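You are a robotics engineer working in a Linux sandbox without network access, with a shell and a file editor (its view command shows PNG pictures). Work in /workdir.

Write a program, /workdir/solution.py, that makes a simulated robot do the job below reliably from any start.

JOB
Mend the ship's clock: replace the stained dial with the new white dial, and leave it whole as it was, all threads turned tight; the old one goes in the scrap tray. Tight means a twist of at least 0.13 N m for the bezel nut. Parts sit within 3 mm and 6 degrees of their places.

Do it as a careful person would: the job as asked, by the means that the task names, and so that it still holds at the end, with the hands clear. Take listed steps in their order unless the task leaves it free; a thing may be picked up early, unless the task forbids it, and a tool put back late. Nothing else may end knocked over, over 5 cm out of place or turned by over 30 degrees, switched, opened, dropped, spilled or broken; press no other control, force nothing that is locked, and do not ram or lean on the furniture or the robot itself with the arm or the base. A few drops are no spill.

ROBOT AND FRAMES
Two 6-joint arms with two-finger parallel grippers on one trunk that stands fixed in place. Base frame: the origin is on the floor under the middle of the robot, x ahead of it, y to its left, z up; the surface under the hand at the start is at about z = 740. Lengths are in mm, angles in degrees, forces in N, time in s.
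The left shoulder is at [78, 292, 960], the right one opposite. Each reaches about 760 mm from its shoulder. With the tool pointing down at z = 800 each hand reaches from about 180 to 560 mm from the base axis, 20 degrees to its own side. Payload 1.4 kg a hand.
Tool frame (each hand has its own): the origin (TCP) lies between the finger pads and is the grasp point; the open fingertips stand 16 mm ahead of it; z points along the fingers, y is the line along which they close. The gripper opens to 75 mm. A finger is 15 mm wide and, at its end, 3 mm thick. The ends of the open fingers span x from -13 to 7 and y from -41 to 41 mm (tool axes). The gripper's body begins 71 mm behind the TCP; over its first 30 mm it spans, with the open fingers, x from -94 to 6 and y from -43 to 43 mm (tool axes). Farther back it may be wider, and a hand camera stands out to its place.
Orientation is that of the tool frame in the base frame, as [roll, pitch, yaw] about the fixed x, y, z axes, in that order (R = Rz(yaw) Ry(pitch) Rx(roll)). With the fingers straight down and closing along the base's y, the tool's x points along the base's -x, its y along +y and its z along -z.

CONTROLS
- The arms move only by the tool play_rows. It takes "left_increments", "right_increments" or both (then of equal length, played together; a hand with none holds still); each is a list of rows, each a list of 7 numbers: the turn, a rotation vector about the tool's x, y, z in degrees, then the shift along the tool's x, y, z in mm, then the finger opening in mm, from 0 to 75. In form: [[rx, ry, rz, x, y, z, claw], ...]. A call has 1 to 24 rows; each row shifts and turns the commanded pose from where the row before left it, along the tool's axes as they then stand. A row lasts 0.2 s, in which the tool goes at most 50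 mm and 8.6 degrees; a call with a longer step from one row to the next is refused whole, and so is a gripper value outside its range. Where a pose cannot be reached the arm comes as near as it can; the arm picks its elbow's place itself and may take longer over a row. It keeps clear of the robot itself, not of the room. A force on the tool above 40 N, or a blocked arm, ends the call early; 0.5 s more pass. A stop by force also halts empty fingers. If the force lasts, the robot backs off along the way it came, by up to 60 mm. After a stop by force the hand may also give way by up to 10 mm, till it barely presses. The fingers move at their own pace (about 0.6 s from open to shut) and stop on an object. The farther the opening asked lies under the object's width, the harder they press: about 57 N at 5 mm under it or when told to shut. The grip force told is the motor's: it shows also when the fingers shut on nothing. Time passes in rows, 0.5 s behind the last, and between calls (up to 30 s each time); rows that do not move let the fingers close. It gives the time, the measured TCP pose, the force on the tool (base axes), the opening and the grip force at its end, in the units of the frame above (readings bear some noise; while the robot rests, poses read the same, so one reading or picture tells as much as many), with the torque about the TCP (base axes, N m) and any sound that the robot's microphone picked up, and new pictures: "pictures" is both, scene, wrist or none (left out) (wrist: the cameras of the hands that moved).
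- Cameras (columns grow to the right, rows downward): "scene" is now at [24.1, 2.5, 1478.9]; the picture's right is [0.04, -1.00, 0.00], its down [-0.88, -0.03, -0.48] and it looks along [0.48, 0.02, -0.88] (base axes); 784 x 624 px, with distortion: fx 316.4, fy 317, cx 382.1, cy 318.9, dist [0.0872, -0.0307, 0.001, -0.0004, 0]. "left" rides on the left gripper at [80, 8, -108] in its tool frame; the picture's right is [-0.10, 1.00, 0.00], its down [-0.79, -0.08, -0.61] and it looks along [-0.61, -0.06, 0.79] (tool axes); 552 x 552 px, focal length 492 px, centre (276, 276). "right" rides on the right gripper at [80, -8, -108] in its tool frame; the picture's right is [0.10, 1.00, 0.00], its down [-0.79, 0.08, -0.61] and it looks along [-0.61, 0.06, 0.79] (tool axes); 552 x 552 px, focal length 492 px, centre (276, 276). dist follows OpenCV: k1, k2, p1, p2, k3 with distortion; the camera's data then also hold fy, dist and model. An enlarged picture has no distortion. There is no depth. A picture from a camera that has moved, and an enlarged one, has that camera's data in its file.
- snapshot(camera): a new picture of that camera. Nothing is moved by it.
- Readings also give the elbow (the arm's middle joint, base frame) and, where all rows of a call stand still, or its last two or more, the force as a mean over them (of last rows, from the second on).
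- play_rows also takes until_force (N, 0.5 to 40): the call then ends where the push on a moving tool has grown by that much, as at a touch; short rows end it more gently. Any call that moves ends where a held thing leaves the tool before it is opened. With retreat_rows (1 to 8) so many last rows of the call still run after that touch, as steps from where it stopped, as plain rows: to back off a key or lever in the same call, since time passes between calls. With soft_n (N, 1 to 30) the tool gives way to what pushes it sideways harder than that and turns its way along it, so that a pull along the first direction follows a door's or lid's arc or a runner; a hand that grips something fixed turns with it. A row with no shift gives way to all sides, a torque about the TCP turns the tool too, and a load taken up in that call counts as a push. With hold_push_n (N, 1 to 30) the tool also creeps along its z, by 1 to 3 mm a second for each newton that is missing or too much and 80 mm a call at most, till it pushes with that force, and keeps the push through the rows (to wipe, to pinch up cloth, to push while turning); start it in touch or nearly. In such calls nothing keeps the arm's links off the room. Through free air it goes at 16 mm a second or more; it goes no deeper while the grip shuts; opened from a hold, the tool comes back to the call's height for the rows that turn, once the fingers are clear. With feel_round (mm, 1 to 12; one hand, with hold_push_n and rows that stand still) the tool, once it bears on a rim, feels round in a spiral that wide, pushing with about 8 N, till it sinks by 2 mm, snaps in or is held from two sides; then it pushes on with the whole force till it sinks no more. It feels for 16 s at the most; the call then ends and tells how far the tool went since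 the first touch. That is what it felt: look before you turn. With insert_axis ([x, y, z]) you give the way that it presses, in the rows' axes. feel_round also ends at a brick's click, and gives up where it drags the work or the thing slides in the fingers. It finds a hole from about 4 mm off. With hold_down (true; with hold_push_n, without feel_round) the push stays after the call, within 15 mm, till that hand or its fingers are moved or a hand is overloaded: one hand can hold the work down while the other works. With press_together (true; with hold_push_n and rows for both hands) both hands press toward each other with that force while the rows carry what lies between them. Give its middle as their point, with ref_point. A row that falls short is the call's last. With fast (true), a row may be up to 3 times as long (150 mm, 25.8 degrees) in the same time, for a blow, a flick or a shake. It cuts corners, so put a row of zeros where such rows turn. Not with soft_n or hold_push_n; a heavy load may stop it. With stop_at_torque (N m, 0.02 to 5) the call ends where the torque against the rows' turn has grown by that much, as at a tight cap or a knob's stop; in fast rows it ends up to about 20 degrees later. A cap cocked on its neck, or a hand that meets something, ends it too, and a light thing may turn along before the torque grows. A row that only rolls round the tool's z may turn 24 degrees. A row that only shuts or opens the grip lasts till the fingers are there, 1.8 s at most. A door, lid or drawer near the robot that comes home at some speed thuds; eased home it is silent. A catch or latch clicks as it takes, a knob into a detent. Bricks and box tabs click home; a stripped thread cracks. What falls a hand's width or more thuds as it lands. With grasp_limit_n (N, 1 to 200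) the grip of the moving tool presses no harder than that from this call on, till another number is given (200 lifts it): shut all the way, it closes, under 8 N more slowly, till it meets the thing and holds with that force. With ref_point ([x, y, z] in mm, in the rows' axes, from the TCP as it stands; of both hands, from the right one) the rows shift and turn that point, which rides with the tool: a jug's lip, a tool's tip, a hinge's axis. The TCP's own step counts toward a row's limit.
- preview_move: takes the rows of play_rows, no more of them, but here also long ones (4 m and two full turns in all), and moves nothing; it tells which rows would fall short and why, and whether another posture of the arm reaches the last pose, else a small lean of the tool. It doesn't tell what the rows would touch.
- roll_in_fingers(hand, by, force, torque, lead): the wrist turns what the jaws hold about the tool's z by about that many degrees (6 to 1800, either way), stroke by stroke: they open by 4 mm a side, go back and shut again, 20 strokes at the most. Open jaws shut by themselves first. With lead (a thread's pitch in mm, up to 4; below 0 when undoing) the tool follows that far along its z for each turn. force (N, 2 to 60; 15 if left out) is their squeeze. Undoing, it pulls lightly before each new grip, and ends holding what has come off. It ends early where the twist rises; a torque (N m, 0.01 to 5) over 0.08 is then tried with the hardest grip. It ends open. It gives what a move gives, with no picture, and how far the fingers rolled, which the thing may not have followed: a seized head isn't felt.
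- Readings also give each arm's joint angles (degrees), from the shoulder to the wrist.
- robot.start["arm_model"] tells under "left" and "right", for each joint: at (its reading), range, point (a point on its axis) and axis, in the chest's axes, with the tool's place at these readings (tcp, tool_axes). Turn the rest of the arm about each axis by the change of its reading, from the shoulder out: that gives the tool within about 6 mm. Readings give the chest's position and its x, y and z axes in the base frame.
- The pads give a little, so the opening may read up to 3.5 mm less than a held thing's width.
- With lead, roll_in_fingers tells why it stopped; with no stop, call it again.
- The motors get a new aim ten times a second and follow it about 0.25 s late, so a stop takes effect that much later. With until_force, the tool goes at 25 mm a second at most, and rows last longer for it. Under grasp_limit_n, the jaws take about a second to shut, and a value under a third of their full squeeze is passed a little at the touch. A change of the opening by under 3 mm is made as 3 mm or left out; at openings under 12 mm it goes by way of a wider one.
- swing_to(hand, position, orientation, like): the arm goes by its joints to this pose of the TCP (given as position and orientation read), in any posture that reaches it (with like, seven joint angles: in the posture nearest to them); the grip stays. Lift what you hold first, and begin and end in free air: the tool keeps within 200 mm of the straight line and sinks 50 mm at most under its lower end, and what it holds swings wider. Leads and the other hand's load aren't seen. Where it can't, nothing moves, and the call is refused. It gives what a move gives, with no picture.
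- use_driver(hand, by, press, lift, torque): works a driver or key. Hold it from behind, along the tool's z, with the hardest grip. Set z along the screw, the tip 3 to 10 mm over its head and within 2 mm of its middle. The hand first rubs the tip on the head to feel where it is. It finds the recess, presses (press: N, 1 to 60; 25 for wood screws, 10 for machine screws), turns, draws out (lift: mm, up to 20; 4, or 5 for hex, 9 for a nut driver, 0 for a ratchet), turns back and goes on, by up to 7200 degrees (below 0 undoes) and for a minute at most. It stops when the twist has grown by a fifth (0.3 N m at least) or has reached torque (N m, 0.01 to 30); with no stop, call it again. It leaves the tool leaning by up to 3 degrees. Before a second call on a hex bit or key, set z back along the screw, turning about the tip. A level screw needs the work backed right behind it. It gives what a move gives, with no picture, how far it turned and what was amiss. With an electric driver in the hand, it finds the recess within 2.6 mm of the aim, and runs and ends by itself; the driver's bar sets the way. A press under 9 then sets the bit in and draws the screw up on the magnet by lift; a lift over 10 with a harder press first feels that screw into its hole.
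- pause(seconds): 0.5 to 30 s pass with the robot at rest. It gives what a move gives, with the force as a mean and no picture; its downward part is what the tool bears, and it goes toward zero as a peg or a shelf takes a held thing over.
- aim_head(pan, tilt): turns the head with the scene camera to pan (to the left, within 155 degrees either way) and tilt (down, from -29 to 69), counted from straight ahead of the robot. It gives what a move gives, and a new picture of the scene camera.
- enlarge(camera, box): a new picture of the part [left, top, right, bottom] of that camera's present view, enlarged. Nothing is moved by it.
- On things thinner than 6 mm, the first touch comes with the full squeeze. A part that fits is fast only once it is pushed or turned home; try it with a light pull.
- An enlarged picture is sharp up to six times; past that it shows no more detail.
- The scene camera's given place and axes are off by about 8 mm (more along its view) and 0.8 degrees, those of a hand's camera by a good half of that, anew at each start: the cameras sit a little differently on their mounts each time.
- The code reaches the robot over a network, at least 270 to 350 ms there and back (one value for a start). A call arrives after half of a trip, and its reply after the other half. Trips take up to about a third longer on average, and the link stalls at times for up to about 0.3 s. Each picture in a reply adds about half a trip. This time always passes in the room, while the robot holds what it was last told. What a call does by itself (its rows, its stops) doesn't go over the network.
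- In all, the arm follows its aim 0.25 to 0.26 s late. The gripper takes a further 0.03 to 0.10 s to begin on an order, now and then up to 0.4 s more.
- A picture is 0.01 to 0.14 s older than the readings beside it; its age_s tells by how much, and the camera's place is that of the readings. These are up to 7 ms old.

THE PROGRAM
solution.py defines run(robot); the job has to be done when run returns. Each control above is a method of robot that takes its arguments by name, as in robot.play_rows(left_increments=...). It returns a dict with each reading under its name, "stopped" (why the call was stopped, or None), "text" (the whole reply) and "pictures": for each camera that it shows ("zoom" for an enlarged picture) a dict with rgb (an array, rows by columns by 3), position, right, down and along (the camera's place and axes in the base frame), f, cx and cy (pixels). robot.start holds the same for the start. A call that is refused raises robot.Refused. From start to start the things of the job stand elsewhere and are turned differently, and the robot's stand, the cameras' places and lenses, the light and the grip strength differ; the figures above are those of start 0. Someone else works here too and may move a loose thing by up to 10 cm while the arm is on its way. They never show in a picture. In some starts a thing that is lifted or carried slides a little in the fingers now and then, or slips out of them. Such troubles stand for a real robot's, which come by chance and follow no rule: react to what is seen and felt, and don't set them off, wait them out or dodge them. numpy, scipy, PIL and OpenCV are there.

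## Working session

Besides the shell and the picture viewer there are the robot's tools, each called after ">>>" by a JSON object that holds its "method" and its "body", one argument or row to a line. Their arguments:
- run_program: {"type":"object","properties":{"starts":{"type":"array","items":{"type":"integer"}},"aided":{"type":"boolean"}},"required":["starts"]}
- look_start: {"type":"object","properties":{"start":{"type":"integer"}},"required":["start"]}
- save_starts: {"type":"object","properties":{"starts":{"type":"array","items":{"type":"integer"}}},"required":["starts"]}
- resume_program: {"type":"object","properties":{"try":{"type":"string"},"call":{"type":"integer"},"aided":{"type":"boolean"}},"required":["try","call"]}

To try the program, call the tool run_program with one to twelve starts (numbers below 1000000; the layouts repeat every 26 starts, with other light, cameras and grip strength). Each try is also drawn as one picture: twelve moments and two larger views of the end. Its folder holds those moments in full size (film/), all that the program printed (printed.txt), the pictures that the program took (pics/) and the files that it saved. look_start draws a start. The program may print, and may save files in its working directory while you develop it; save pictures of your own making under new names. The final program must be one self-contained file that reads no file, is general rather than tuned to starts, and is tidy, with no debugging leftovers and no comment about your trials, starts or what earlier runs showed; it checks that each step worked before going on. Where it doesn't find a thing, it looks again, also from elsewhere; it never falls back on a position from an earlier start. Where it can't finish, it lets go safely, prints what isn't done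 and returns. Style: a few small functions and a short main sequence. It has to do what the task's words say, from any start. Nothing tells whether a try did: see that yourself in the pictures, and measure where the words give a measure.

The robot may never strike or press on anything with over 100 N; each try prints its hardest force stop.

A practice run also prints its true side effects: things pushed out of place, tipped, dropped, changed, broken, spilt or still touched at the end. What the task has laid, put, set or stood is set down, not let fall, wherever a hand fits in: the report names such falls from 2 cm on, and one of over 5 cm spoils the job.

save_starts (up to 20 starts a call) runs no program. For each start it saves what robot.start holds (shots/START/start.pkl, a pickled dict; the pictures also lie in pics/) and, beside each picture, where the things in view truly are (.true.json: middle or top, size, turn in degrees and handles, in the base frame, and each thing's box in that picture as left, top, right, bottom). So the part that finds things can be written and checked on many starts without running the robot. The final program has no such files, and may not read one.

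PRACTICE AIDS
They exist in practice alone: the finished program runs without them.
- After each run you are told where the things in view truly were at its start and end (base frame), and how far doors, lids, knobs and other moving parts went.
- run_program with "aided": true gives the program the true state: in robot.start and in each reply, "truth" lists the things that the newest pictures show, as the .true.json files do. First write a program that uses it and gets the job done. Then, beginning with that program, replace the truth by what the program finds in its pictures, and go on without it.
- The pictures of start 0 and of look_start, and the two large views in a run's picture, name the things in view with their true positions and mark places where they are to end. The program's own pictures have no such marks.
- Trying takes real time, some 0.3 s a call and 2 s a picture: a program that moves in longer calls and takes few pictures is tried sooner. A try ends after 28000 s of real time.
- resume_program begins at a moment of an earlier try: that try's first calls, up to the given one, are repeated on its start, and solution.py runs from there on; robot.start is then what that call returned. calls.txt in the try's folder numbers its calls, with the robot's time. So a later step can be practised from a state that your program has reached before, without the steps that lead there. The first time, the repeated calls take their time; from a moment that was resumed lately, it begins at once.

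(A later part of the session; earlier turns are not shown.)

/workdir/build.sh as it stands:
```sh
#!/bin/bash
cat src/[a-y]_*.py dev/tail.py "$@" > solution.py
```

```bash
cd /workdir; sed -n 250,330p src/f_job.py; cat src/h_main.py
```

```text
    def spot(self, arm, part, place):
        """Look for a thing that may lie anyhow near a place; returns how well it fits, or 0 if it is not there."""
        place = flat(*place[:2, 3], TABLE, yaw_of(part.pose))
        twins = [other for pair in (self.hands, (self.old, self.new)) for other in pair if part in pair]
        view = self.view_of(arm, part, up(20) @ place, 55, twins)
        usual = arm.find(view, part, place, (45, 6, 1, 60), 45, part.turns(99), (0,) if part.small else (-5, 0, 5, 10))
        printed = part.small and self.table.hit_by(usual[1][None, :3, 3])  # a leaflet shows such parts too
        usual = usual[0] * (not printed and self.in_sight(arm.pose() @ arm.mount, part, usual[1]) > 0.4), usual[1]
        others = [(quality - 0.07, pose) for quality, pose in self.landings(arm, part, view, place)] if usual[0] < 0.78 else []
        quality, pose = max([usual] + others, key=lambda result: result[0])
        if quality > 0.55:
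            self.found(arm, part, view, pose, 180)
            part.astray = pose is not usual[1] and (tilt_of(pose) > 5 or pose[2, 3] > TABLE + 12)
        return quality * (quality > 0.55)

    def gauge(self, arm, part):
        """Look at a part that lies in the clock; returns its pose counted from its home, or None if it is not there."""
        home = self.clock @ part.home
        view = self.view_of(arm, part, home, 8)
        quality, pose = arm.find(view, part, home, (1, 4, 1.5, 20), 4, part.turns(6), (0, 3, 6, 9))
        if quality < 0.55 or norm(pose[:2, 3] - home[:2, 3]) > 4:
            return None
        self.found(arm, part, view, pose, 20)
        off, part.pose, part.astray = inv(home) @ part.pose, None, False
        part.out = float(np.clip(off[2, 3], 0, THREAD)) if part in self.nuts else 0.0
        part.turn = yaw_of(off) if part in self.hands else 0.0
        return off

    def inspect(self, part):
        """Look at how a part sits in the fingers; if the fit is poor, try whether it has slid or tilted."""
        arm = part.arm
        guess = arm.pose() @ part.held
        view = self.view_of(arm, part, guess, 8)
        loose, heights = ((2, 0.1, 1.5, 12), (0,)) if part.small else ((2, 1.5, 4, 6), (0, -3, 3))
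        quality, pose = arm.find(view, part, guess, loose, 6, part.turns(6, guess), heights)
        if quality < 0.55:
            slid = arm.find(view, part, guess, (4, 3, 8, 12), 10, part.turns(2), (-8, -4, 0, 4), range(-12, 13, 6))
            quality, pose = slid if slid[0] > quality + 0.1 else (quality, pose)
        if not part.gripped() or (quality < 0.45 and not part.tumbled()):
            raise Trouble(f'the {part.name} is not in the fingers')
        self.found(arm, part, view, pose, 20)
        part.held = inv(arm.pose()) @ part.pose

    def visit(self, part, place):
        """Bring a hand to where its camera has the freest view of a place, and spot a thing from there."""
        load = next((other for other in self.parts if other.arm), None)
        aside, stands = frame((0, 1.3 * load.held[1, 3] if load else 0, 0)), []
        spread = [flat(*(place[:2, 3] + polar(25, a)), TABLE) for a in (0, 90, 180, 270)]
        for turn, arm in product((0, 45, -45, 80, -80), [load.arm] if load else self.handiest(place)):
            heading = arm.outward(place[:, 3]) + turn
            tool = arm.aloft(tips_at((*(place[:2, 3] - polar(40, heading)), SAFE), heading, 10) @ aside)
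            if arm.room(tool) > 1 and not self.table.hit_by(apply(tool, hand_points(75))):
                seen = np.mean([self.in_sight(tool @ arm.mount, part, T) for T in spread]) if part.small else 1
                stands.append((seen - 0.01 * len(stands), arm, tool))
        if not stands:
            return 0
        _, arm, tool = max(stands, key=lambda stand: stand[0])
        self.retire(arm)
        arm.claw = 0 if load else 75
        arm.travel(tool)
        return self.spot(arm, part, place)

    def strays(self, part, last):
        """The places near a lost part's last one where the scene camera sees something unknown."""
        known = sum((near(other.pose, other.size + 12) for other in self.loose(part)), self.clutter | near(self.clock, 85))
        places = [flat(*PLAN[blob].mean(0)) for blob in blobs(self.survey().things & ~known & near(last, 300))
                  if part.small or blob.sum() * CELL ** 2 > 1200]
        yield from sorted(places, key=lambda place: norm((place - last)[:2, 3]))[:4]

    def in_clock(self, part):
        """Look for a part at its home, twice if need be; tells whether it is there."""
        arm = self.handiest(self.clock)[0]
        self.meet(arm, (3, 3))
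        arm.travel(arm.aloft(tips_at(apply(self.clock @ part.home, (0, 0, 0)), arm.outward(self.clock[:, 3]), 5)))
        for _ in range(2):
            self.watch(arm)
            if self.gauge(arm, part) is not None:
                return True
        return False

    def search(self, part):
# ---------------------------------------------------------------- the steps of the job

def put_aside(bench, part, goals=None):
    bench.carry(part, goals or bench.spots(part))
    bench.lay(part, bench.destination(part, goals or bench.spots(part)))


def set_right(bench, part):
    """Bring a part that has fallen to stand on the mat. A tumbled one is taken leaning back and set down leaning forward."""
    for _ in range(6):
        if not part.astray:
            return
        goals = bench.spots(part, turn_up=True)
        put_aside(bench, part, goals if part.tumbled() and any(bench.plans(part, goals)) else None)
    raise Trouble(f'the {part.name} does not stand upright')


def face_up(bench, bezel):
    """Turn the bezel over if it lies on its glass: lifted lightly by a lug, it swivels and is laid over like a page."""
    twin = Part('bezel', UPTURNED, 80, 120, rise=20, width=18)
    course = [(71, 0), (71, 132)] + [(60 - x, z) for z, x in polar(130, np.arange(0, 79, 6)).T]
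    courses = [[tips_at((*polar(x, a), z), a) for x, z in course] for a in POST_ANGLES]

    def ways(pose):
        return ((arm, tools) for arm, tools in product(bench.arms, courses)
                if all(bench.allows(arm, bezel, pose @ tool, 1) for tool in tools[::3]))
    for _ in range(5):
        twin.pose = bezel.pose
        if bench.visit(twin, bezel.pose) < bench.visit(bezel, bezel.pose) + 0.03 or twin.astray:
            return
        arm, tools = next(ways(twin.pose), (None, None))
        if arm is None:
            spots = bench.spots(bezel)
            put_aside(bench, bezel, lambda arm, grip: (goal for goal in spots(arm, grip) if any(ways(goal))))
            continue
        bench.close_in(arm, twin, tools[0])
        arm.touch_down()
        arm.grip(0, grasp_limit_n=14)
        for tool in tools[1:]:
            arm.toward(twin.pose @ tool, 8)
        arm.play()
        arm.part_from(twin.opening)
        arm.grip(twin.opening, grasp_limit_n=200)
        bench.seek(bezel)
    raise Trouble('the bezel lies on its glass')


def unscrew(bench, nut):
    if nut.pose is None:
        Thread(bench, nut).undo()
        bench.lift(nut)
        bench.inspect(nut)
        bench.lay(nut, bench.destination(nut, bench.spots(nut)))


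def unstack(bench, hour, minute):
    """Take the minute hand off the hour hand, when the two have come off together."""
    for _ in range(4):
        hour.pose = flat(*minute.pose[:2, 3], TABLE, yaw_of(minute.pose @ inv(minute.home) @ hour.home))
        put_aside(bench, minute)
        if bench.visit(hour, hour.pose):
            return
    raise Trouble('the hour hand is not in its place')


def take_off(bench, part):
    if part is bench.hour and part.pose is None and not bench.in_clock(part):
        unstack(bench, *bench.hands)
    if part.pose is None:
        put_aside(bench, part)


def scrap(bench, dial):
    def goals(arm, grip):
        return turned(up(4) @ bench.tray.pose, arm, grip)

    def in_tray():
        return abs((inv(bench.tray.pose) @ bench.pose(dial))[:2, 3]).max() < 21 and tilt_of(bench.pose(dial)) < 5
    if not in_tray():
        fetch(bench, dial, goals)
        bench.seek(bench.tray)
        bench.lay(dial, bench.destination(dial, goals))
    bench.seek(bench.tray)
    bench.seek(dial)
    if not in_tray():
        raise Trouble('the stained dial does not lie flat in the tray')


def fetch(bench, part, goals):
    """Take a part up for one of the goals; if no grip serves, by way of another place on the mat."""
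    for _ in range(3):
        if any(bench.plans(part, goals)):
            break
        part.astray = part.pose is not None
        put_aside(bench, part)
        set_right(bench, part)
    bench.carry(part, goals)


def install(bench, part):
    if part is bench.new and part.pose is not None:
        bench.seek(part)
    if part in bench.hands and part.pose is None:  # it has to be gripped anew from the mat, clear of the dial
        put_aside(bench, part)
    fetch(bench, part, lambda arm, grip: [bench.clock @ part.home])
    bench.seat(part, part.home @ flat(0, 0, 0, part.lead))


def screw_on(bench, nut):
    def goals(arm, grip):
        return turned(bench.clock @ up(THREAD) @ nut.home, arm, grip)
    if nut.pose is not None:
        nut.out = THREAD
        fetch(bench, nut, goals)
        bench.seat(nut, inv(bench.clock) @ bench.destination(nut, goals))
    Thread(bench, nut).do_up()


def take_stock(bench, part):
    """Find the clock and all loose things anew, and then clear away those that crowd a part."""
    bench.meet(bench.handiest(bench.clock)[0], (3, 3))
    found = [other for other in sorted(bench.loose(part), key=lambda other: -other.size) if bench.search(other)]
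    bench.search(part)
    edges = apply(bench.pose(part), part.shape.edges[:, :3])
    for other in found:
        if other in bench.loose() and other not in (bench.tray, bench.old):
            if other.shape.placed(other.pose).holds(edges, 30).any():
                put_aside(bench, other)


def attempt(bench, step, part):
    """Do a step. After a mishap, set down what is held, find the part and try again."""
    for count in range(7):
        try:
            if count:
                bench.let_go()
                if count in (2, 5):
                    take_stock(bench, part)
                bench.seek(part)
            set_right(bench, part)
            if count and part is bench.bezel and part.pose is not None:
                face_up(bench, part)
            return step(bench, part)
        except (Trouble, bench.robot.Refused) as trouble:
            print(f'{step.__name__}: {trouble}')
    raise Trouble(f'{step.__name__} has failed for the {part.name}')


def look_round(bench):
    for pan, tilt in ((0, 55), (8, 58), (-8, 52)):
        try:
            return bench.begin(pan, tilt)
        except Trouble as trouble:
            print(f'look_round: {trouble}')
    raise Trouble('the things of the job were not found')


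def job(bench):
    return ([(unscrew, nut) for nut in bench.nuts] + [(take_off, part) for part in (bench.bezel, bench.minute, bench.hour)]
            + [(scrap, bench.old)] + [(install, part) for part in (bench.new, bench.hour, bench.minute, bench.bezel)]
            + [(screw_on, nut) for nut in bench.nuts])


def withdraw(bench):
    """Let go of all, and take the hands clear."""
    for _ in range(3):
        try:
            bench.let_go()
            return bench.retire()
        except Trouble as trouble:
            print(f'withdraw: {trouble}')


def run(robot):
    bench = Bench(robot)
    steps = job(bench)
    try:
        look_round(bench)
        while steps:
            attempt(bench, *steps[0])
            del steps[0]
        print('The clock is mended.')
    except Trouble as trouble:
        print(f'{trouble}. Not done:', ', '.join(f'{step.__name__} ({part.name})' for step, part in steps))
    withdraw(bench)
```

```bash
cd /workdir; cat dev/tail.py; echo ------; cat dev/x0.py; echo -----; cat dev/x2.py; ls runs | tail -30
```

```text
# ======== dev harness
import pickle, time, os
np.set_printoptions(precision=2, suppress=True, linewidth=170)
FITS = []
import builtins
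LOGF = open('log.txt', 'w')
def print(*a, **k):
    k.pop('flush', 0); builtins.print(*a, **k, file=LOGF, flush=True)
class Rec:
    def __init__(s, robot, replay=None, upto=0):
        s.robot = robot; s.log = []; s.Refused = robot.Refused; s.old = []; s.n = 0
        s.start = robot.start
        if replay:
            s.start, old = pickle.load(open('/workdir/runs/%s/log.pkl' % replay, 'rb'))[:2]
            s.old = old[:upto]
        s.truth = s.start.get('truth'); s.t = 0
    def __getattr__(s, name):
        def f(**k):
            s.n += 1
            if s.n <= len(s.old):
                n0, k0, r0 = s.old[s.n-1]
                assert n0 == name, (s.n, n0, name)
                s.log.append((n0, k0, r0)); r = dict(r0)
                r['pictures'] = {c: dict(p, rgb=cv2.imdecode(p['rgb'], 1)) for c, p in r0['pictures'].items()}
                if s.n == len(s.old): print('---- live from here')
            else:
                try: r = getattr(s.robot, name)(**k); r0 = dict(r)
                except s.Refused as e: print('   [%d REFUSED] %s' % (s.n, e)); s.n -= 1; raise
                r0['pictures'] = {c: dict(p, rgb=cv2.imencode('.png', p['rgb'])[1]) for c, p in r['pictures'].items()}
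                s.log.append((name, k, r0))
            s.truth = r.get('truth', s.truth); s.t = r.get('time_s', s.t)
            extra = [l for l in r['text'].split('\n') if not l.startswith(('time_s', 'left_', 'right_', 'chest', 'head', 'left joints', 'right joints')) and 'times; it has' not in l and l.strip() and l != 'taken']
            if extra: print('   [%d %s]' % (s.n, name), ' | '.join(extra)[:400])
            return r
        return f
    def save(s):
        pickle.dump((s.start, s.log, FITS), open('log.pkl', 'wb'))
    def true(s, *names):
        return [(x['name'], [int(v) for v in x['centre']], int(x['yaw']), x['tilt']) for x in (s.truth or []) if 'centre' in x and any(n in x['name'] for n in names)]
REC = None
_locate = locate
def locate(view, shape, pose, sigma, span, *a, **k):
    q, x = _locate(view, shape, pose, sigma, span, *a, **k)
    T = pose(x); E = shape.seen(T); uv = view.project(T, E)[0]
    FITS.append(dict(n=REC.n, q=q, x=x, T=T, T0=pose(0*x), uv=uv.astype(np.float32), ok=view.shows(uv), free=cv2.imencode('.png', view.free)[1], sigma=sigma, span=span))
    print('      fit@%d q=%.2f n=%d' % (REC.n, q, view.shows(uv).sum()), x)
    return q, x
T00 = time.time()
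def say(*a): print('[%d %.0fs %.0fr]' % (REC.n, REC.t, time.time()-T00), *a, flush=True)
def st(arm, tag=''):
    P = arm.pose(); r = arm.reply; h = arm.side
    say(tag, 'tip', apply(P, (0, 0, TIP)) - (0, 0, TABLE), 'head %.1f' % heading_of(P), 'z', np.degrees(P[:2, 2]), 'aim-read', arm.aim[:3, 3]-arm.read[:3, 3], 'F', r.get(h+'_mean force', r[h+'_force']), 'T', r[h+'_wrist_torque'], 'w', arm.width, r[h+'_grip_force'])
def run(robot):
    global REC
    REC = Rec(robot, *globals().get('REPLAY', ()))
    import traceback
    try: main(REC)
    except Exception:
        print(traceback.format_exc()); builtins.print(traceback.format_exc()[-300:])
    finally:
        say('end'); REC.save(); builtins.print('calls', REC.n, 'sim', REC.t, 'real', int(time.time()-T00))
------
def begin(robot):
    left, right = Arm(robot, 'left'), Arm(robot, 'right')
    T = robot.start['truth']
    c = np.mean([x['centre'] for x in T if x['name'] == 'bezel nut'], 0)
    clock = flat(c[0], c[1], TABLE, T[0]['yaw'])
    right.move(tips_at((280, -330, 960), 0))
    whole = CASE + BEZEL.raised(44) + DIAL.raised(44)
    for k in range(3): whole = whole + on_post(NUT, k, 76)
    a = bearing(c[:2]-left.base)
    left.move(tips_at((*(c[:2]-polar(70, a)), TABLE+150), a))
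    v = left.look(); free = v.free.copy(); left.find_mount(v)
    v = left.look()
    clock = left.sight(v, whole, clock, (1, .5), 2, 35, [(0,0,0,0,0,0,i,j,k) for i in (-3,0,3) for j in (-3,0,3) for k in (-3,3)], 4)
    left.move(tips_at((*(c[:2]-polar(35, a)), TABLE+110), a))
    clock = left.sight(left.look(), whole, clock)
    say(left.offset, unframe(clock))
    return left, right, clock, whole, a

LAY = {(380, 77): 0, (487, 65): 1, (390, 77): 2, (390, 44): 3, (324, -9): 4, (368, -29): 5, (273, 100): 6, (362, -40): 7, (373, 98): 8, (407, 48): 9, (367, 73): 10, (319, 55): 11, (440, 74): 12, (452, 47): 13, (269, 45): 14, (321, 9): 15, (494, 72): 16, (489, 79): 17, (434, 115): 18, (399, 22): 19, (435, 73): 20, (452, 8): 21, (370, 48): 22, (353, 31): 23, (351, 113): 24, (381, -36): 25}
def layout(robot):
    c = robot.start['truth'][0]['centre']; return LAY[min(LAY, key=lambda k: abs(k[0]-c[0])+abs(k[1]-c[1]))]
-----
def tr(*n): say(REC.true(*n))
def rel(part):
    return unframe(inv(B.clock @ up(part.out) @ part.home) @ part.arm.pose() @ part.held)
def trace(cls, *names):
    for name in names:
        def wrapf(f, name=name):
            def g(self, *a, **k):
                r = f(self, *a, **k)
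                part = next((x for x in a if isinstance(x, Part)), getattr(self, 'nut', None))
                arm = next((x for x in a if isinstance(x, Arm)), None) or getattr(self, 'arm', None) or (part and part.arm)
                tag = name + ' ' + (part.name if part else '') + (' -> %s' % (unframe(r) if isinstance(r, np.ndarray) else r,) if name in ('gauge', 'visit', 'tighten', 'comes_off', 'lower', 'touch_down') else '')
                if part and part.arm: tag += ' rel%s h=%.1f' % (rel(part), B.height(part))
                st(arm, tag) if arm else say(tag)
                return r
            return g
        setattr(cls, name, wrapf(getattr(cls, name)))
trace(Bench, 'take', 'lift', 'release', 'hover', 'lower', 'press', 'gauge', 'visit', 'guide')
trace(Thread, 'approach', 'comes_off', 'tighten')
_play = Arm.play
def play(self, **k):
    import sys
    n = len(self.rows); ok = _play(self, **k); f = sys._getframe(2); caller = f.f_code.co_name
    if caller in ('lift', 'press'): p = next(p for p in B.parts if p.arm is self); say('  %s rows %d' % (caller, n), rel(p), 'h=%.1f' % B.height(p), 'F', self.reply[self.side+'_force'])
    elif caller == 'touch_down': st(self, '  touch')
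    elif k.get('stop_at_torque') or k.get('fast'): say('  stroke', ok, apply(self.pose(), (0, 0, TIP))-(0, 0, TABLE), '%.0f' % heading_of(self.pose()), self.width, self.reply['stopped'] or '')
    return ok
Arm.play = play
def state(b):
    return dict(parts=[(p.pose, p.out) for p in (*b.parts, b.tray)], b={k: getattr(b, k) for k in ('clock', 'correction', 'clutter')},
                arms=[{k: v for k, v in vars(a).items() if k not in ('robot', 'lens', 'reply')} for a in b.arms], berth=b.berth and b.berth[2],
                table={k: v for k, v in vars(b.table).items() if k != 'view'})
_attempt = attempt; STEP = 0; STATES = {}
def attempt(b, step, part):
    global STEP
    STATES[REC.n] = (STEP, state(b)); pickle.dump(STATES, open('states.pkl', 'wb'))
    say('STEP', STEP, step.__name__, part.name); _attempt(b, step, part); STEP += 1
    say('DONE', [x for x in REC.true(part.name, 'case')], unframe(b.pose(part)))
def setup(robot):
    global B, STEP
    if 'RESUME' in globals():
        run_, n = RESUME; now = robot.start; robot.start = pickle.load(open('/workdir/runs/%s/log.pkl' % run_, 'rb'))[0]
        b = B = Bench(robot); SS = pickle.load(open('/workdir/runs/%s/states.pkl' % run_, 'rb')); k = max(x for x in SS if x <= n); STEP, S = SS[k]
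        for p, (p.pose, p.out) in zip((*b.parts, b.tray), S['parts']): pass
        vars(b).update(S['b']); b.berth = (0, 0, S['berth']) if S['berth'] is not None else None
        for a, d in zip(b.arms, S['arms']):
            vars(a).update(d)
            if k != n: a.note(now); a.aim = a.read
        b.table = Survey.__new__(Survey); vars(b.table).update(S['table'])
    else:
        b = B = Bench(robot); look_round(b); say('begun', unframe(b.clock), [a.offset for a in b.arms]); tr('case', 'white')
    return b
def main(robot):
    b = setup(robot)
    try:
        for step, part in job(b)[STEP:]: attempt(b, step, part)
        say('ALL DONE'); builtins.print('ALL DONE')
    except Trouble as e: say('GAVE UP', e); builtins.print('GAVE UP', e); b.let_go()
    b.retire()
_seek = Bench.seek
def seek(b, part):
    try: _seek(b, part)
    finally:
        T = b.pose(part); say('SEEK', part.name, T[:3, 3], 'yaw %.0f tilt %.0f' % (yaw_of(T), tilt_of(T)), 'home' if part.pose is None else 'ASTRAY' if part.astray else '', REC.true(part.name))
Bench.seek = seek
046_start150
046_start157
046_start162
046_start172
046_start173
046_start177
047_start178
047_start179
047_start180
047_start181
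047_start182
047_start183
047_start184
047_start185
047_start186
047_start187
047_start188
047_start189
048_start190
048_start191
048_start192
048_start193
048_start194
048_start195
048_start196
048_start197
048_start198
048_start199
048_start200
048_start201
```

```bash
cd /workdir; ./build.sh dev/x0.py dev/x2.py; python -c "import ast;ast.parse(open('solution.py').read())"
```

```text
(no output)
```

>>> {"method": "run_program", "body": {
  "starts": [194,196,201,192],
  "aided": true
}}

```text
start 194: the program ran to its end; ended at 1599 s after 593 calls; force stops 0; side effects: none; picture: runs/049_start194/film.png
truly, at the start (base frame, mm): clock case middle [440.0, 74.0, 783.0], turned -71.0 degrees; white dial middle [562.0, 251.0, 745.0], turned -4.0 degrees; glazed bezel middle [425.0, 69.0, 800.0], turned -71.0 degrees; hour hand middle [437.0, 82.0, 792.0], turned -71.0 degrees; minute hand middle [446.0, 61.0, 800.0], turned -71.0 degrees; bezel nut middle [488.0, 26.0, 822.0], turned -71.0 degrees; bezel nut middle [448.0, 142.0, 822.0], turned -71.0 degrees; bezel nut middle [367.0, 49.0, 822.0], turned -71.0 degrees; stained dial middle [436.0, 73.0, 789.0], turned -71.0 degrees; scrap tray top [530.0, -182.0, 744.0], turned -90.0 degrees; scrap tray middle [530.0, -182.0, 748.0], turned -90.0 degrees; steel clamp nut middle [330.0, 522.0, 747.0], turned -90.0 degrees; red lock knob middle [388.0, 522.0, 746.0], turned -90.0 degrees
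truly, at the end (base frame, mm): clock case middle [439.0, 74.0, 783.0], turned -70.0 degrees; white dial middle [436.0, 73.0, 789.0], turned -71.0 degrees; glazed bezel middle [425.0, 70.0, 800.0], turned -70.0 degrees; hour hand middle [436.0, 83.0, 792.0], turned -70.0 degrees; minute hand middle [446.0, 62.0, 800.0], turned -69.0 degrees; bezel nut middle [488.0, 27.0, 822.0], turned 33.0 degrees; bezel nut middle [447.0, 142.0, 822.0], turned 91.0 degrees; bezel nut middle [367.0, 49.0, 822.0], turned 123.0 degrees; stained dial middle [542.0, -173.0, 749.0], turned -105.0 degrees; scrap tray top [530.0, -182.0, 744.0], turned -90.0 degrees; steel clamp nut middle [330.0, 522.0, 747.0], turned -90.0 degrees; red lock knob middle [388.0, 522.0, 746.0], turned -90.0 degrees; rest saddle middle [467.0, 524.0, 759.0], turned -90.0 degrees; tail runner middle [400.0, 632.0, 766.0], turned -90.0 degrees; scrap tray middle [530.0, -182.0, 748.0], turned -90.0 degrees; tailstock middle [558.0, 519.0, 780.0], turned -90.0 degrees
ALL DONE
calls 593 sim 1598.5 real 1688

start 196: the program ran to its end; ended at 1165 s after 488 calls; force stops 0; side effects: none; picture: runs/049_start196/film.png
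truly, at the start (base frame, mm): clock case middle [269.0, 45.0, 783.0], turned -61.0 degrees; white dial middle [496.0, 0.0, 745.0], turned 11.0 degrees; glazed bezel middle [256.0, 38.0, 800.0], turned -61.0 degrees; hour hand middle [265.0, 53.0, 792.0], turned -61.0 degrees; minute hand middle [278.0, 34.0, 800.0], turned -61.0 degrees; bezel nut middle [326.0, 6.0, 822.0], turned -61.0 degrees; bezel nut middle [266.0, 114.0, 822.0], turned -61.0 degrees; bezel nut middle [203.0, 8.0, 822.0], turned -61.0 degrees; stained dial middle [266.0, 44.0, 789.0], turned -61.0 degrees; scrap tray top [430.0, -182.0, 744.0], turned -90.0 degrees; scrap tray middle [430.0, -182.0, 748.0], turned -90.0 degrees; red lock knob middle [288.0, 522.0, 746.0], turned -90.0 degrees; rest saddle middle [366.0, 524.0, 759.0], turned -90.0 degrees; ship clock leaflet middle [694.0, -25.0, 873.0], turned -91.0 degrees; tailstock middle [458.0, 519.0, 780.0], turned -90.0 degrees
truly, at the end (base frame, mm): clock case middle [269.0, 45.0, 783.0], turned -61.0 degrees; white dial middle [266.0, 44.0, 789.0], turned -60.0 degrees; glazed bezel middle [361.0, 200.0, 756.0], turned -31.0 degrees; hour hand middle [264.0, 53.0, 792.0], turned -55.0 degrees; minute hand middle [497.0, 306.0, 744.0], turned -26.0 degrees; bezel nut middle [400.0, 47.0, 746.0], turned 126.0 degrees; bezel nut middle [313.0, -72.0, 746.0], turned 107.0 degrees; bezel nut middle [351.0, -45.0, 746.0], turned -33.0 degrees; stained dial middle [437.0, -181.0, 749.0], turned -70.0 degrees; scrap tray top [430.0, -182.0, 744.0], turned -90.0 degrees; red lock knob middle [288.0, 522.0, 746.0], turned -90.0 degrees; steel clamp nut middle [230.0, 522.0, 747.0], turned -90.0 degrees; rest saddle middle [366.0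, 524.0, 759.0], turned -90.0 degrees; tail runner middle [300.0, 632.0, 766.0], turned -90.0 degrees; tailstock middle [458.0, 519.0, 780.0], turned -90.0 degrees; scrap tray middle [430.0, -182.0, 748.0], turned -90.0 degrees
GAVE UP install has failed for the hour hand
calls 488 sim 1164.7 real 983

start 201: the program ran to its end; ended at 1524 s after 589 calls; force stops 0; side effects: none; picture: runs/049_start201/film.png
truly, at the start (base frame, mm): clock case middle [399.0, 22.0, 783.0], turned -122.0 degrees; white dial middle [564.0, 230.0, 745.0], turned 65.0 degrees; glazed bezel middle [386.0, 30.0, 800.0], turned -122.0 degrees; hour hand middle [404.0, 29.0, 792.0], turned -122.0 degrees; minute hand middle [393.0, 8.0, 800.0], turned -122.0 degrees; bezel nut middle [392.0, -46.0, 822.0], turned -122.0 degrees; bezel nut middle [457.0, 58.0, 822.0], turned -122.0 degrees; bezel nut middle [334.0, 62.0, 822.0], turned -122.0 degrees; stained dial middle [396.0, 24.0, 789.0], turned -122.0 degrees; scrap tray top [530.0, -182.0, 744.0], turned -90.0 degrees; scrap tray middle [530.0, -182.0, 748.0], turned -90.0 degrees; steel clamp nut middle [330.0, 522.0, 747.0], turned -90.0 degrees; red lock knob middle [388.0, 522.0, 746.0], turned -90.0 degrees
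truly, at the end (base frame, mm): clock case middle [399.0, 22.0, 783.0], turned -122.0 degrees; white dial middle [396.0, 24.0, 789.0], turned -122.0 degrees; glazed bezel middle [386.0, 30.0, 800.0], turned -122.0 degrees; hour hand middle [404.0, 29.0, 792.0], turned -124.0 degrees; minute hand middle [393.0, 9.0, 800.0], turned -121.0 degrees; bezel nut middle [392.0, -46.0, 822.0], turned 26.0 degrees; bezel nut middle [457.0, 58.0, 822.0], turned 26.0 degrees; bezel nut middle [334.0, 62.0, 822.0], turned -3.0 degrees; stained dial middle [522.0, -180.0, 749.0], turned -166.0 degrees; scrap tray top [530.0, -182.0, 744.0], turned -90.0 degrees; steel clamp nut middle [330.0, 522.0, 747.0], turned -90.0 degrees; red lock knob middle [388.0, 522.0, 746.0], turned -90.0 degrees; rest saddle middle [467.0, 524.0, 759.0], turned -90.0 degrees; tail runner middle [400.0, 632.0, 766.0], turned -90.0 degrees; scrap tray middle [530.0, -182.0, 748.0], turned -90.0 degrees; tailstock middle [558.0, 519.0, 780.0], turned -90.0 degrees
ALL DONE
calls 589 sim 1523.9 real 1519

start 192: the program ran to its end; ended at 1670 s after 651 calls; force stops 0; side effects: none; picture: runs/049_start192/film.png
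truly, at the start (base frame, mm): clock case middle [367.0, 73.0, 783.0], turned -91.0 degrees; white dial middle [581.0, 212.0, 745.0], turned -98.0 degrees; glazed bezel middle [352.0, 73.0, 800.0], turned -91.0 degrees; hour hand middle [367.0, 82.0, 792.0], turned -91.0 degrees; minute hand middle [369.0, 58.0, 800.0], turned -91.0 degrees; bezel nut middle [396.0, 11.0, 822.0], turned -91.0 degrees; bezel nut middle [398.0, 134.0, 822.0], turned -91.0 degrees; bezel nut middle [290.0, 74.0, 822.0], turned -91.0 degrees; stained dial middle [363.0, 73.0, 789.0], turned -91.0 degrees; scrap tray middle [480.0, -232.0, 748.0], turned -90.0 degrees; steel clamp nut middle [280.0, 472.0, 747.0], turned -90.0 degrees; red lock knob middle [338.0, 472.0, 746.0], turned -90.0 degrees; rest saddle middle [417.0, 474.0, 759.0], turned -90.0 degrees; tailstock middle [508.0, 469.0, 780.0], turned -90.0 degrees
truly, at the end (base frame, mm): clock case middle [365.0, 74.0, 783.0], turned -91.0 degrees; white dial middle [361.0, 74.0, 789.0], turned -92.0 degrees; glazed bezel middle [351.0, 75.0, 800.0], turned -91.0 degrees; hour hand middle [366.0, 82.0, 792.0], turned -90.0 degrees; minute hand middle [368.0, 59.0, 800.0], turned -89.0 degrees; bezel nut middle [394.0, 11.0, 822.0], turned 76.0 degrees; bezel nut middle [397.0, 134.0, 822.0], turned 82.0 degrees; bezel nut middle [289.0, 76.0, 822.0], turned 66.0 degrees; stained dial middle [486.0, -236.0, 749.0], turned -141.0 degrees; scrap tray top [480.0, -234.0, 744.0], turned -90.0 degrees; steel clamp nut middle [280.0, 472.0, 747.0], turned -90.0 degrees; red lock knob middle [338.0, 472.0, 746.0], turned -90.0 degrees; rest saddle middle [417.0, 474.0, 759.0], turned -90.0 degrees; tail runner middle [350.0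, 582.0, 766.0], turned -90.0 degrees; tailstock middle [508.0, 469.0, 780.0], turned -90.0 degrees; scrap tray middle [480.0, -234.0, 748.0], turned -90.0 degrees
ALL DONE
calls 651 sim 1670.2 real 1763
```

```bash
cd /workdir; grep -n "STEP 8" runs/049_start196/log.txt | head; awk '/STEP 8/{f=1} f' runs/049_start196/log.txt | grep -v "fit@" | cut -c1-260 | head -150
```

```text
235:[266 681s 607r] STEP 8 install hour hand
[266 681s 607r] STEP 8 install hour hand
[274 700s 616r]   touch tip [ 300.46 -143.85   -1.35] head 32.8 z [0.27 0.08] aim-read [-1.58  0.79 -6.87] F [-0.3, -1.0, 6.0] T [-0.04, -0.02, -0.01] w 23.0 0.2
[275 701s 617r] take hour hand rel[-174.11  -54.33  -48.49   -0.06    0.01  -49.86] h=-48.5 tip [ 300.56 -143.93   -1.34] head 33.0 z [0.18 0.02] aim-read [-1.88  1.09 -6.87] F [-0.76, -0.56, 5.53] T [-0.06, 0.05, 0.02] w 11.7 51.5
[276 703s 619r]   lift rows 7 [-176.36  -52.27  -30.51    0.14    0.49  -49.67] h=-30.5 F [-2.1, -0.3, -0.6]
[277 708s 622r]   lift rows 20 [-174.25  -53.72  -10.64    0.06   -0.26  -49.87] h=-10.6 F [-1.3, -0.1, -0.3]
[277 708s 622r] lift hour hand rel[-174.25  -53.72  -10.64    0.06   -0.26  -49.87] h=-10.6 tip [ 299.94 -143.99   36.51] head 33.0 z [0.22 0.31] aim-read [0.16 0.78 2.16] F [-1.3, -0.1, -0.3] T [0.04, -0.03, 0.0] w 11.3 52.1
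[284 719s 636r] guide hour hand rel[-2.24  1.94 23.35  0.15 -0.76  0.57] h=23.7 tip [265.97  33.5   70.54] head 84.8 z [-0.46  1.32] aim-read [0.97 0.99 1.47] F [0.3, 0.1, -0.2] T [0.0, 0.01, -0.04] w 11.3 51.9
[287 725s 641r] guide hour hand rel[-0.7   0.04 20.04 -0.22 -1.06 -0.54] h=20.5 tip [268.13  34.81  67.23] head 84.0 z [0.13 1.45] aim-read [1.23 1.61 1.12] F [-1.0, -2.0, 0.7] T [0.01, -0.03, -0.01] w 11.3 52.2
[290 731s 647r] guide hour hand rel[ 0.9  -1.07 18.51 -0.34 -1.24 -0.01] h=19.1 tip [269.3   36.32  65.7 ] head 84.6 z [0.04 1.59] aim-read [0.47 0.61 0.19] F [-0.8, -0.9, 0.0] T [0.02, 0.06, 0.01] w 11.3 51.9
[290 731s 647r] hover hour hand rel[ 0.9  -1.07 18.51 -0.34 -1.24 -0.01] h=19.1 tip [269.3   36.32  65.7 ] head 84.6 z [0.04 1.59] aim-read [0.47 0.61 0.19] F [-0.8, -0.9, 0.0] T [0.02, 0.06, 0.01] w 11.3 51.9
[294 743s 659r] guide hour hand rel[-1.12  0.18  9.05 -0.08 -0.74 -1.63] h=9.4 tip [267.88  34.34  56.22] head 84.6 z [-0.46  0.99] aim-read [0.37 1.33 0.81] F [1.0, 0.2, -0.7] T [-0.02, 0.02, -0.01] w 11.3 52.1
[298 755s 675r] guide hour hand rel[-0.23 -0.38  1.99  0.29 -0.64 -0.35] h=2.3 tip [268.42  35.15  49.16] head 86.3 z [-0.86  0.94] aim-read [ 0.14  1.62 -0.49] F [0.6, 1.4, 0.6] T [0.02, 0.03, -0.01] w 11.3 52.1
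[298 755s 675r] lower hour hand -> True rel[-0.23 -0.38  1.99  0.29 -0.64 -0.35] h=2.3 tip [268.42  35.15  49.16] head 86.3 z [-0.86  0.94] aim-read [ 0.14  1.62 -0.49] F [0.6, 1.4, 0.6] T [0.02, 0.03, -0.01] w 11.3 52.1
[299 759s 679r]   press rows 4 [-0.3  -0.37  1.55  0.37 -0.43 -0.37] h=1.7 F [0.3, -0.7, 3.2]
[300 761s 681r]   press rows 4 [-0.39 -0.22  1.2   0.44 -0.22 -0.61] h=1.3 F [-0.3, -1.6, 5.0]
[301 762s 683r]   press rows 4 [-0.32 -0.04  0.78  0.44 -0.32 -0.65] h=0.9 F [0.5, 1.2, 8.8]
[302 764s 685r]   press rows 4 [-0.35  0.32  0.14  0.46 -0.52 -0.65] h=0.4 F [-0.4, -0.3, 11.1]
[303 766s 687r]   press rows 4 [-0.35  0.77 -0.26  0.46 -0.52 -0.65] h=-0.0 F [-0.2, -0.6, 13.9]
[304 767s 689r]   press rows 4 [-0.32  0.77 -0.65  0.46 -0.52 -0.69] h=-0.4 F [0.1, 1.1, 15.6]
[305 769s 691r]   press rows 4 [-0.03  0.87 -1.29  0.64 -0.3  -0.61] h=-1.2 F [-0.1, -0.1, 19.1]
[306 770s 693r]   press rows 4 [-0.15  0.9  -1.78  0.64 -0.3  -0.57] h=-1.7 F [-1.0, -0.8, 22.1]
[307 772s 695r]   press rows 4 [-0.3   1.02 -2.28  0.64 -0.3  -0.67] h=-2.1 F [1.3, 2.2, 25.1]
   [308 play_rows] heard: snap
[308 774s 697r]   press rows 4 [-0.6   1.2  -3.44  0.74 -0.19 -0.53] h=-3.4 F [-1.4, -0.6, 27.3]
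[309 777s 702r] press  tip [268.18  35.05  46.67] head 86.3 z [-0.76  0.94] aim-read [-1.51  0.21 -9.14] F [-0.4, -0.3, 3.4] T [-0.12, -0.04, 0.01] w 10.9 52.5
[311 781s 706r] release hour hand
[313 781s 709r] gauge hour hand -> [ 0.03 -0.23 -0.12  0.57  0.35 -8.36] tip [266.4   31.9   61.76] head 86.4 z [-0.94  0.8 ] aim-read [0.89 4.43 5.44] F [-4.6, -5.1, -0.6] T [-0.02, -0.02, -0.08] w 23.0 0.0
install: the hour hand does not sit right
[321 798s 717r] gauge hour hand -> [ 0.43  0.06  0.66 -0.11  0.93 -9.07] tip [265.    31.91 141.71] head -52.0 z [ 2.83 -4.28] aim-read [ 4.05  3.01 -1.33] F [-2.3, 2.27, -0.62] T [-0.04, -0.04, -0.01] w 74.5 0.0
[321 798s 717r] SEEK hour hand [268.1   33.64 787.  ] yaw 74 tilt 0 home [('hour hand', [267, 53, 792], -70, 0)]
[329 818s 730r]   touch tip [263.61  26.92  46.34] head 54.6 z [0.13 0.09] aim-read [-1.36  0.95 -8.28] F [0.6, 1.8, 3.8] T [0.0, 0.09, 0.0] w 23.0 0.1
   [332 play_rows] heard: pop
[343 842s 759r]   touch tip [268.26  33.94  46.26] head 74.6 z [0.13 0.02] aim-read [-1.41  1.89 -9.02] F [-1.6, -0.8, 2.7] T [0.06, 0.07, 0.0] w 23.4 0.0
[344 843s 762r] take hour hand rel[ 0.08  0.53  0.65  0.   -0.   -9.07] h=0.6 tip [267.83  34.33  46.47] head 74.9 z [-0.08  0.06] aim-read [-0.81  1.39 -9.22] F [-0.44, -0.15, 3.44] T [-0.05, 0.07, 0.03] w 11.3 52.2
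[345 846s 766r]   lift rows 8 [-2.13  1.57 19.05  0.21  0.4  -8.88] h=19.0 F [0.3, 0.9, -1.9]
[346 851s 769r]   lift rows 20 [-1.07  1.08 40.56 -0.1  -0.3  -9.11] h=40.7 F [-0.2, 0.8, -0.1]
[346 851s 769r] lift hour hand rel[-1.07  1.08 40.56 -0.1  -0.3  -9.11] h=40.7 tip [267.16  33.25  86.39] head 74.9 z [0.08 0.34] aim-read [-0.08  1.57  0.48] F [-0.2, 0.8, -0.1] T [-0.01, -0.01, 0.01] w 11.3 51.8
[352 862s 776r] release hour hand
install: the hour hand is not in its place
[363 885s 790r] visit scrap tray -> 0.9666667958861745
[366 892s 795r] visit bezel -> 0.8861123293291956
[369 900s 799r] visit stained dial -> 0.9472891919354817
[372 906s 802r] visit minute hand -> 0.9637594056155155
[374 910s 804r] visit bezel nut -> 0.9559183767217422
[377 917s 807r] visit bezel nut -> 0.9258592981116512
[379 920s 809r] visit bezel nut -> 0.981685857320872
[381 923s 813r] visit hour hand -> 0.0
[385 932s 817r] visit hour hand -> 0.7863874863891929
[387 935s 819r] visit hour hand -> 0.8941845889921801
[387 935s 819r] SEEK hour hand [ 215.71 -111.44  736.35] yaw 63 tilt 0  [('hour hand', [223, -94, 744], -81, 0)]
   [389 play_rows] left hand out of reach, approached as far as the arm can: row 21 (row 21: the arm would meet the robot's body; short by 16.0 mm and 0.0 degrees)
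install: a pose was out of reach
[394 957s 829r] visit hour hand -> 0.8843931881721728
[394 957s 829r] SEEK hour hand [ 215.83 -111.21  736.31] yaw 63 tilt 0  [('hour hand', [223, -94, 744], -81, 0)]
[401 971s 837r]   touch tip [ 214.42 -111.68   10.41] head 64.0 z [ -6.41 -12.38] aim-read [ -1.56   1.57 -22.18] F [-2.0, -5.1, 16.9] T [1.71, -0.55, 0.01] w 22.6 0.1
install: the fingers do not get down beside the hour hand
[404 977s 842r] visit hour hand -> 0.8292165838801234
[404 977s 842r] SEEK hour hand [ 215.44 -110.37  735.6 ] yaw 63 tilt 0  [('hour hand', [223, -94, 744], -81, 0)]
   [405 play_rows] right hand out of reach, approached as far as the arm can: row 6 (row 6: the arm would meet the robot's body; short by 6.0 mm and 0.0 degrees)
install: a pose was out of reach
[414 1000s 854r] visit scrap tray -> 0.9631973940664776
[417 1008s 859r] visit bezel -> 0.9016489374614463
[420 1015s 862r] visit stained dial -> 0.9418733838814185
[423 1021s 866r] visit minute hand -> 0.9356214703947924
[425 1025s 868r] visit bezel nut -> 0.9719077060859019
[428 1032s 871r] visit bezel nut -> 0.9016875717232932
[430 1035s 873r] visit bezel nut -> 0.9168538441197944
[432 1038s 875r] visit hour hand -> 0.9053003498202973
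[434 1040s 877r] visit hour hand -> 0.8513563074176251
[434 1040s 877r] SEEK hour hand [ 215.24 -110.89  736.81] yaw 63 tilt 0  [('hour hand', [223, -94, 744], -81, 0)]
   [436 play_rows] left hand out of reach, approached as far as the arm can: row 21 (row 21: the arm would meet the robot's body; short by 21.0 mm and 0.0 degrees)
install: a pose was out of reach
[441 1063s 887r] visit hour hand -> 0.8788296492120878
[441 1063s 887r] SEEK hour hand [ 215.59 -111.08  736.26] yaw 63 tilt 0  [('hour hand', [223, -94, 744], -81, 0)]
[449 1082s 897r]   touch tip [ 212.63 -111.06    0.84] head -106.8 z [-2.47 -7.92] aim-read [ -5.84   0.42 -10.45] F [0.5, 2.1, 1.9] T [-0.06, 0.05, 0.07] w 23.0 0.1
[450 1083s 897r] take hour hand rel[-150.95   37.03  -47.27    0.28    0.05  -19.92] h=-47.3 tip [ 212.99 -111.47    0.82] head -106.9 z [-2.45 -7.82] aim-read [ -6.04   0.92 -10.45] F [-0.22, 2.95, 2.34] T [-0.03, 0.04, 0.03] w 10.9 51.9
[451 1086s 899r]   lift rows 8 [-151.11   36.16  -24.54    0.28   -0.15  -19.92] h=-24.5 F [1.3, -0.9, -0.2]
[451 1086s 899r] lift hour hand rel[-151.11   36.16  -24.54    0.28   -0.15  -19.92] h=-24.5 tip [ 213.84 -111.73   23.54] head -106.9 z [-2.39 -7.63] aim-read [-1.86 -0.13 -0.75] F [1.3, -0.9, -0.2] T [0.02, -0.03, -0.03] w 10.9 52.0
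[458 1096s 911r] guide hour hand rel[ 1.85  0.79 26.42 -0.03 -0.22  6.38] h=26.5 tip [267.67  35.42  74.51] head -80.0 z [ 1.83 -9.  ] aim-read [-1.24  1.31 -5.65] F [-0.4, 0.7, 0.6] T [-0.01, 0.01, -0.01] w 10.9 52.1
[461 1102s 918r] guide hour hand rel[-0.51  0.96 19.99  0.65  0.09  5.17] h=20.0 tip [267.45  33.12  68.08] head -80.7 z [ 1.45 -9.48] aim-read [-1.28  1.28 -5.29] F [0.3, -0.3, 0.1] T [-0.01, 0.02, -0.01] w 10.9 52.0
[464 1108s 924r] guide hour hand rel[ 0.7  -0.42 16.68  0.72 -0.35  6.2 ] h=16.8 tip [268.96  34.07  64.78] head -79.7 z [ 2.17 -9.23] aim-read [-1.73  1.01 -4.75] F [1.3, -1.4, -0.4] T [0.03, -0.02, 0.0] w 10.9 52.1
[464 1108s 924r] hover hour hand rel[ 0.7  -0.42 16.68  0.72 -0.35  6.2 ] h=16.8 tip [268.96  34.07  64.78] head -79.7 z [ 2.17 -9.23] aim-read [-1.73  1.01 -4.75] F [1.3, -1.4, -0.4] T [0.03, -0.02, 0.0] w 10.9 52.1
[468 1120s 937r] guide hour hand rel[1.39 0.23 9.32 0.43 0.18 5.69] h=9.3 tip [268.41  34.81  57.42] head -80.0 z [  2.48 -10.  ] aim-read [-2.09  1.28 -3.93] F [0.4, -0.8, -0.5] T [0.0, 0.01, 0.02] w 10.9 52.2
[472 1132s 952r] guide hour hand rel[0.67 0.52 2.43 0.99 0.3  5.22] h=2.4 tip [268.1   34.16  50.54] head -80.0 z [  2.25 -10.06] aim-read [-1.69  0.76 -4.18] F [-0.5, -0.6, 0.5] T [0.0, -0.02, -0.04] w 10.9 52.1
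[472 1132s 952r] lower hour hand -> True rel[0.67 0.52 2.43 0.99 0.3  5.22] h=2.4 tip [268.1   34.16  50.54] head -80.0 z [  2.25 -10.06] aim-read [-1.69  0.76 -4.18] F [-0.5, -0.6, 0.5] T [0.0, -0.02, -0.04] w 10.9 52.1
[473 1135s 955r]   press rows 4 [1.07 0.85 1.72 0.99 0.29 5.11] h=1.7 F [0.7, 1.1, 3.6]
[474 1137s 957r]   press rows 4 [1.14 0.91 1.62 0.99 0.29 5.07] h=1.6 F [1.0, -1.1, 5.6]
[475 1138s 959r]   press rows 4 [1.37 0.96 1.5  1.02 0.2  5.17] h=1.5 F [3.2, -1.9, 7.6]
[476 1140s 961r]   press rows 4 [1.42 0.93 0.99 1.02 0.19 5.01] h=1.0 F [0.8, 0.2, 11.0]
[477 1142s 963r]   press rows 4 [1.66 0.98 0.77 1.04 0.1  5.07] h=0.8 F [0.2, -0.4, 13.1]
[478 1144s 964r]   press rows 4 [1.86 1.18 0.47 1.04 0.1  5.08] h=0.5 F [1.1, 0.7, 16.8]
[479 1145s 966r]   press rows 4 [ 2.06  1.2   0.18  1.21 -0.16  5.2 ] h=0.3 F [-0.8, 0.6, 19.6]
[480 1147s 968r]   press rows 4 [ 2.67  1.42 -0.1   1.11 -0.18  5.27] h=-0.0 F [0.6, -1.0, 23.1]
   [481 play_rows] heard: snap
[481 1148s 971r]   press rows 4 [ 3.2   1.68 -1.2   1.28 -0.45  5.24] h=-1.0 F [0.1, 1.5, 24.4]
[482 1152s 975r] press  tip [268.34  34.14  48.5 ] head -79.6 z [ 2.16 -9.7 ] aim-read [-1.13  2.64 -7.41] F [-0.2, 0.4, 1.8] T [0.07, 0.07, 0.03] w 10.9 52.3
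[484 1156s 978r] release hour hand
[486 1156s 981r] gauge hour hand -> [-0.28  0.08 -0.57 -0.44  0.4   5.17] tip [269.7   31.57  70.86] head -79.5 z [ 1.89 -9.57] aim-read [-0.95 -0.48 -1.17] F [-1.4, 1.6, -2.0] T [0.0, -0.02, 0.02] w 23.0 0.1
install: the hour hand does not sit right
[486 1156s 981r] GAVE UP install has failed for the hour hand
[488 1165s 983r] end
```

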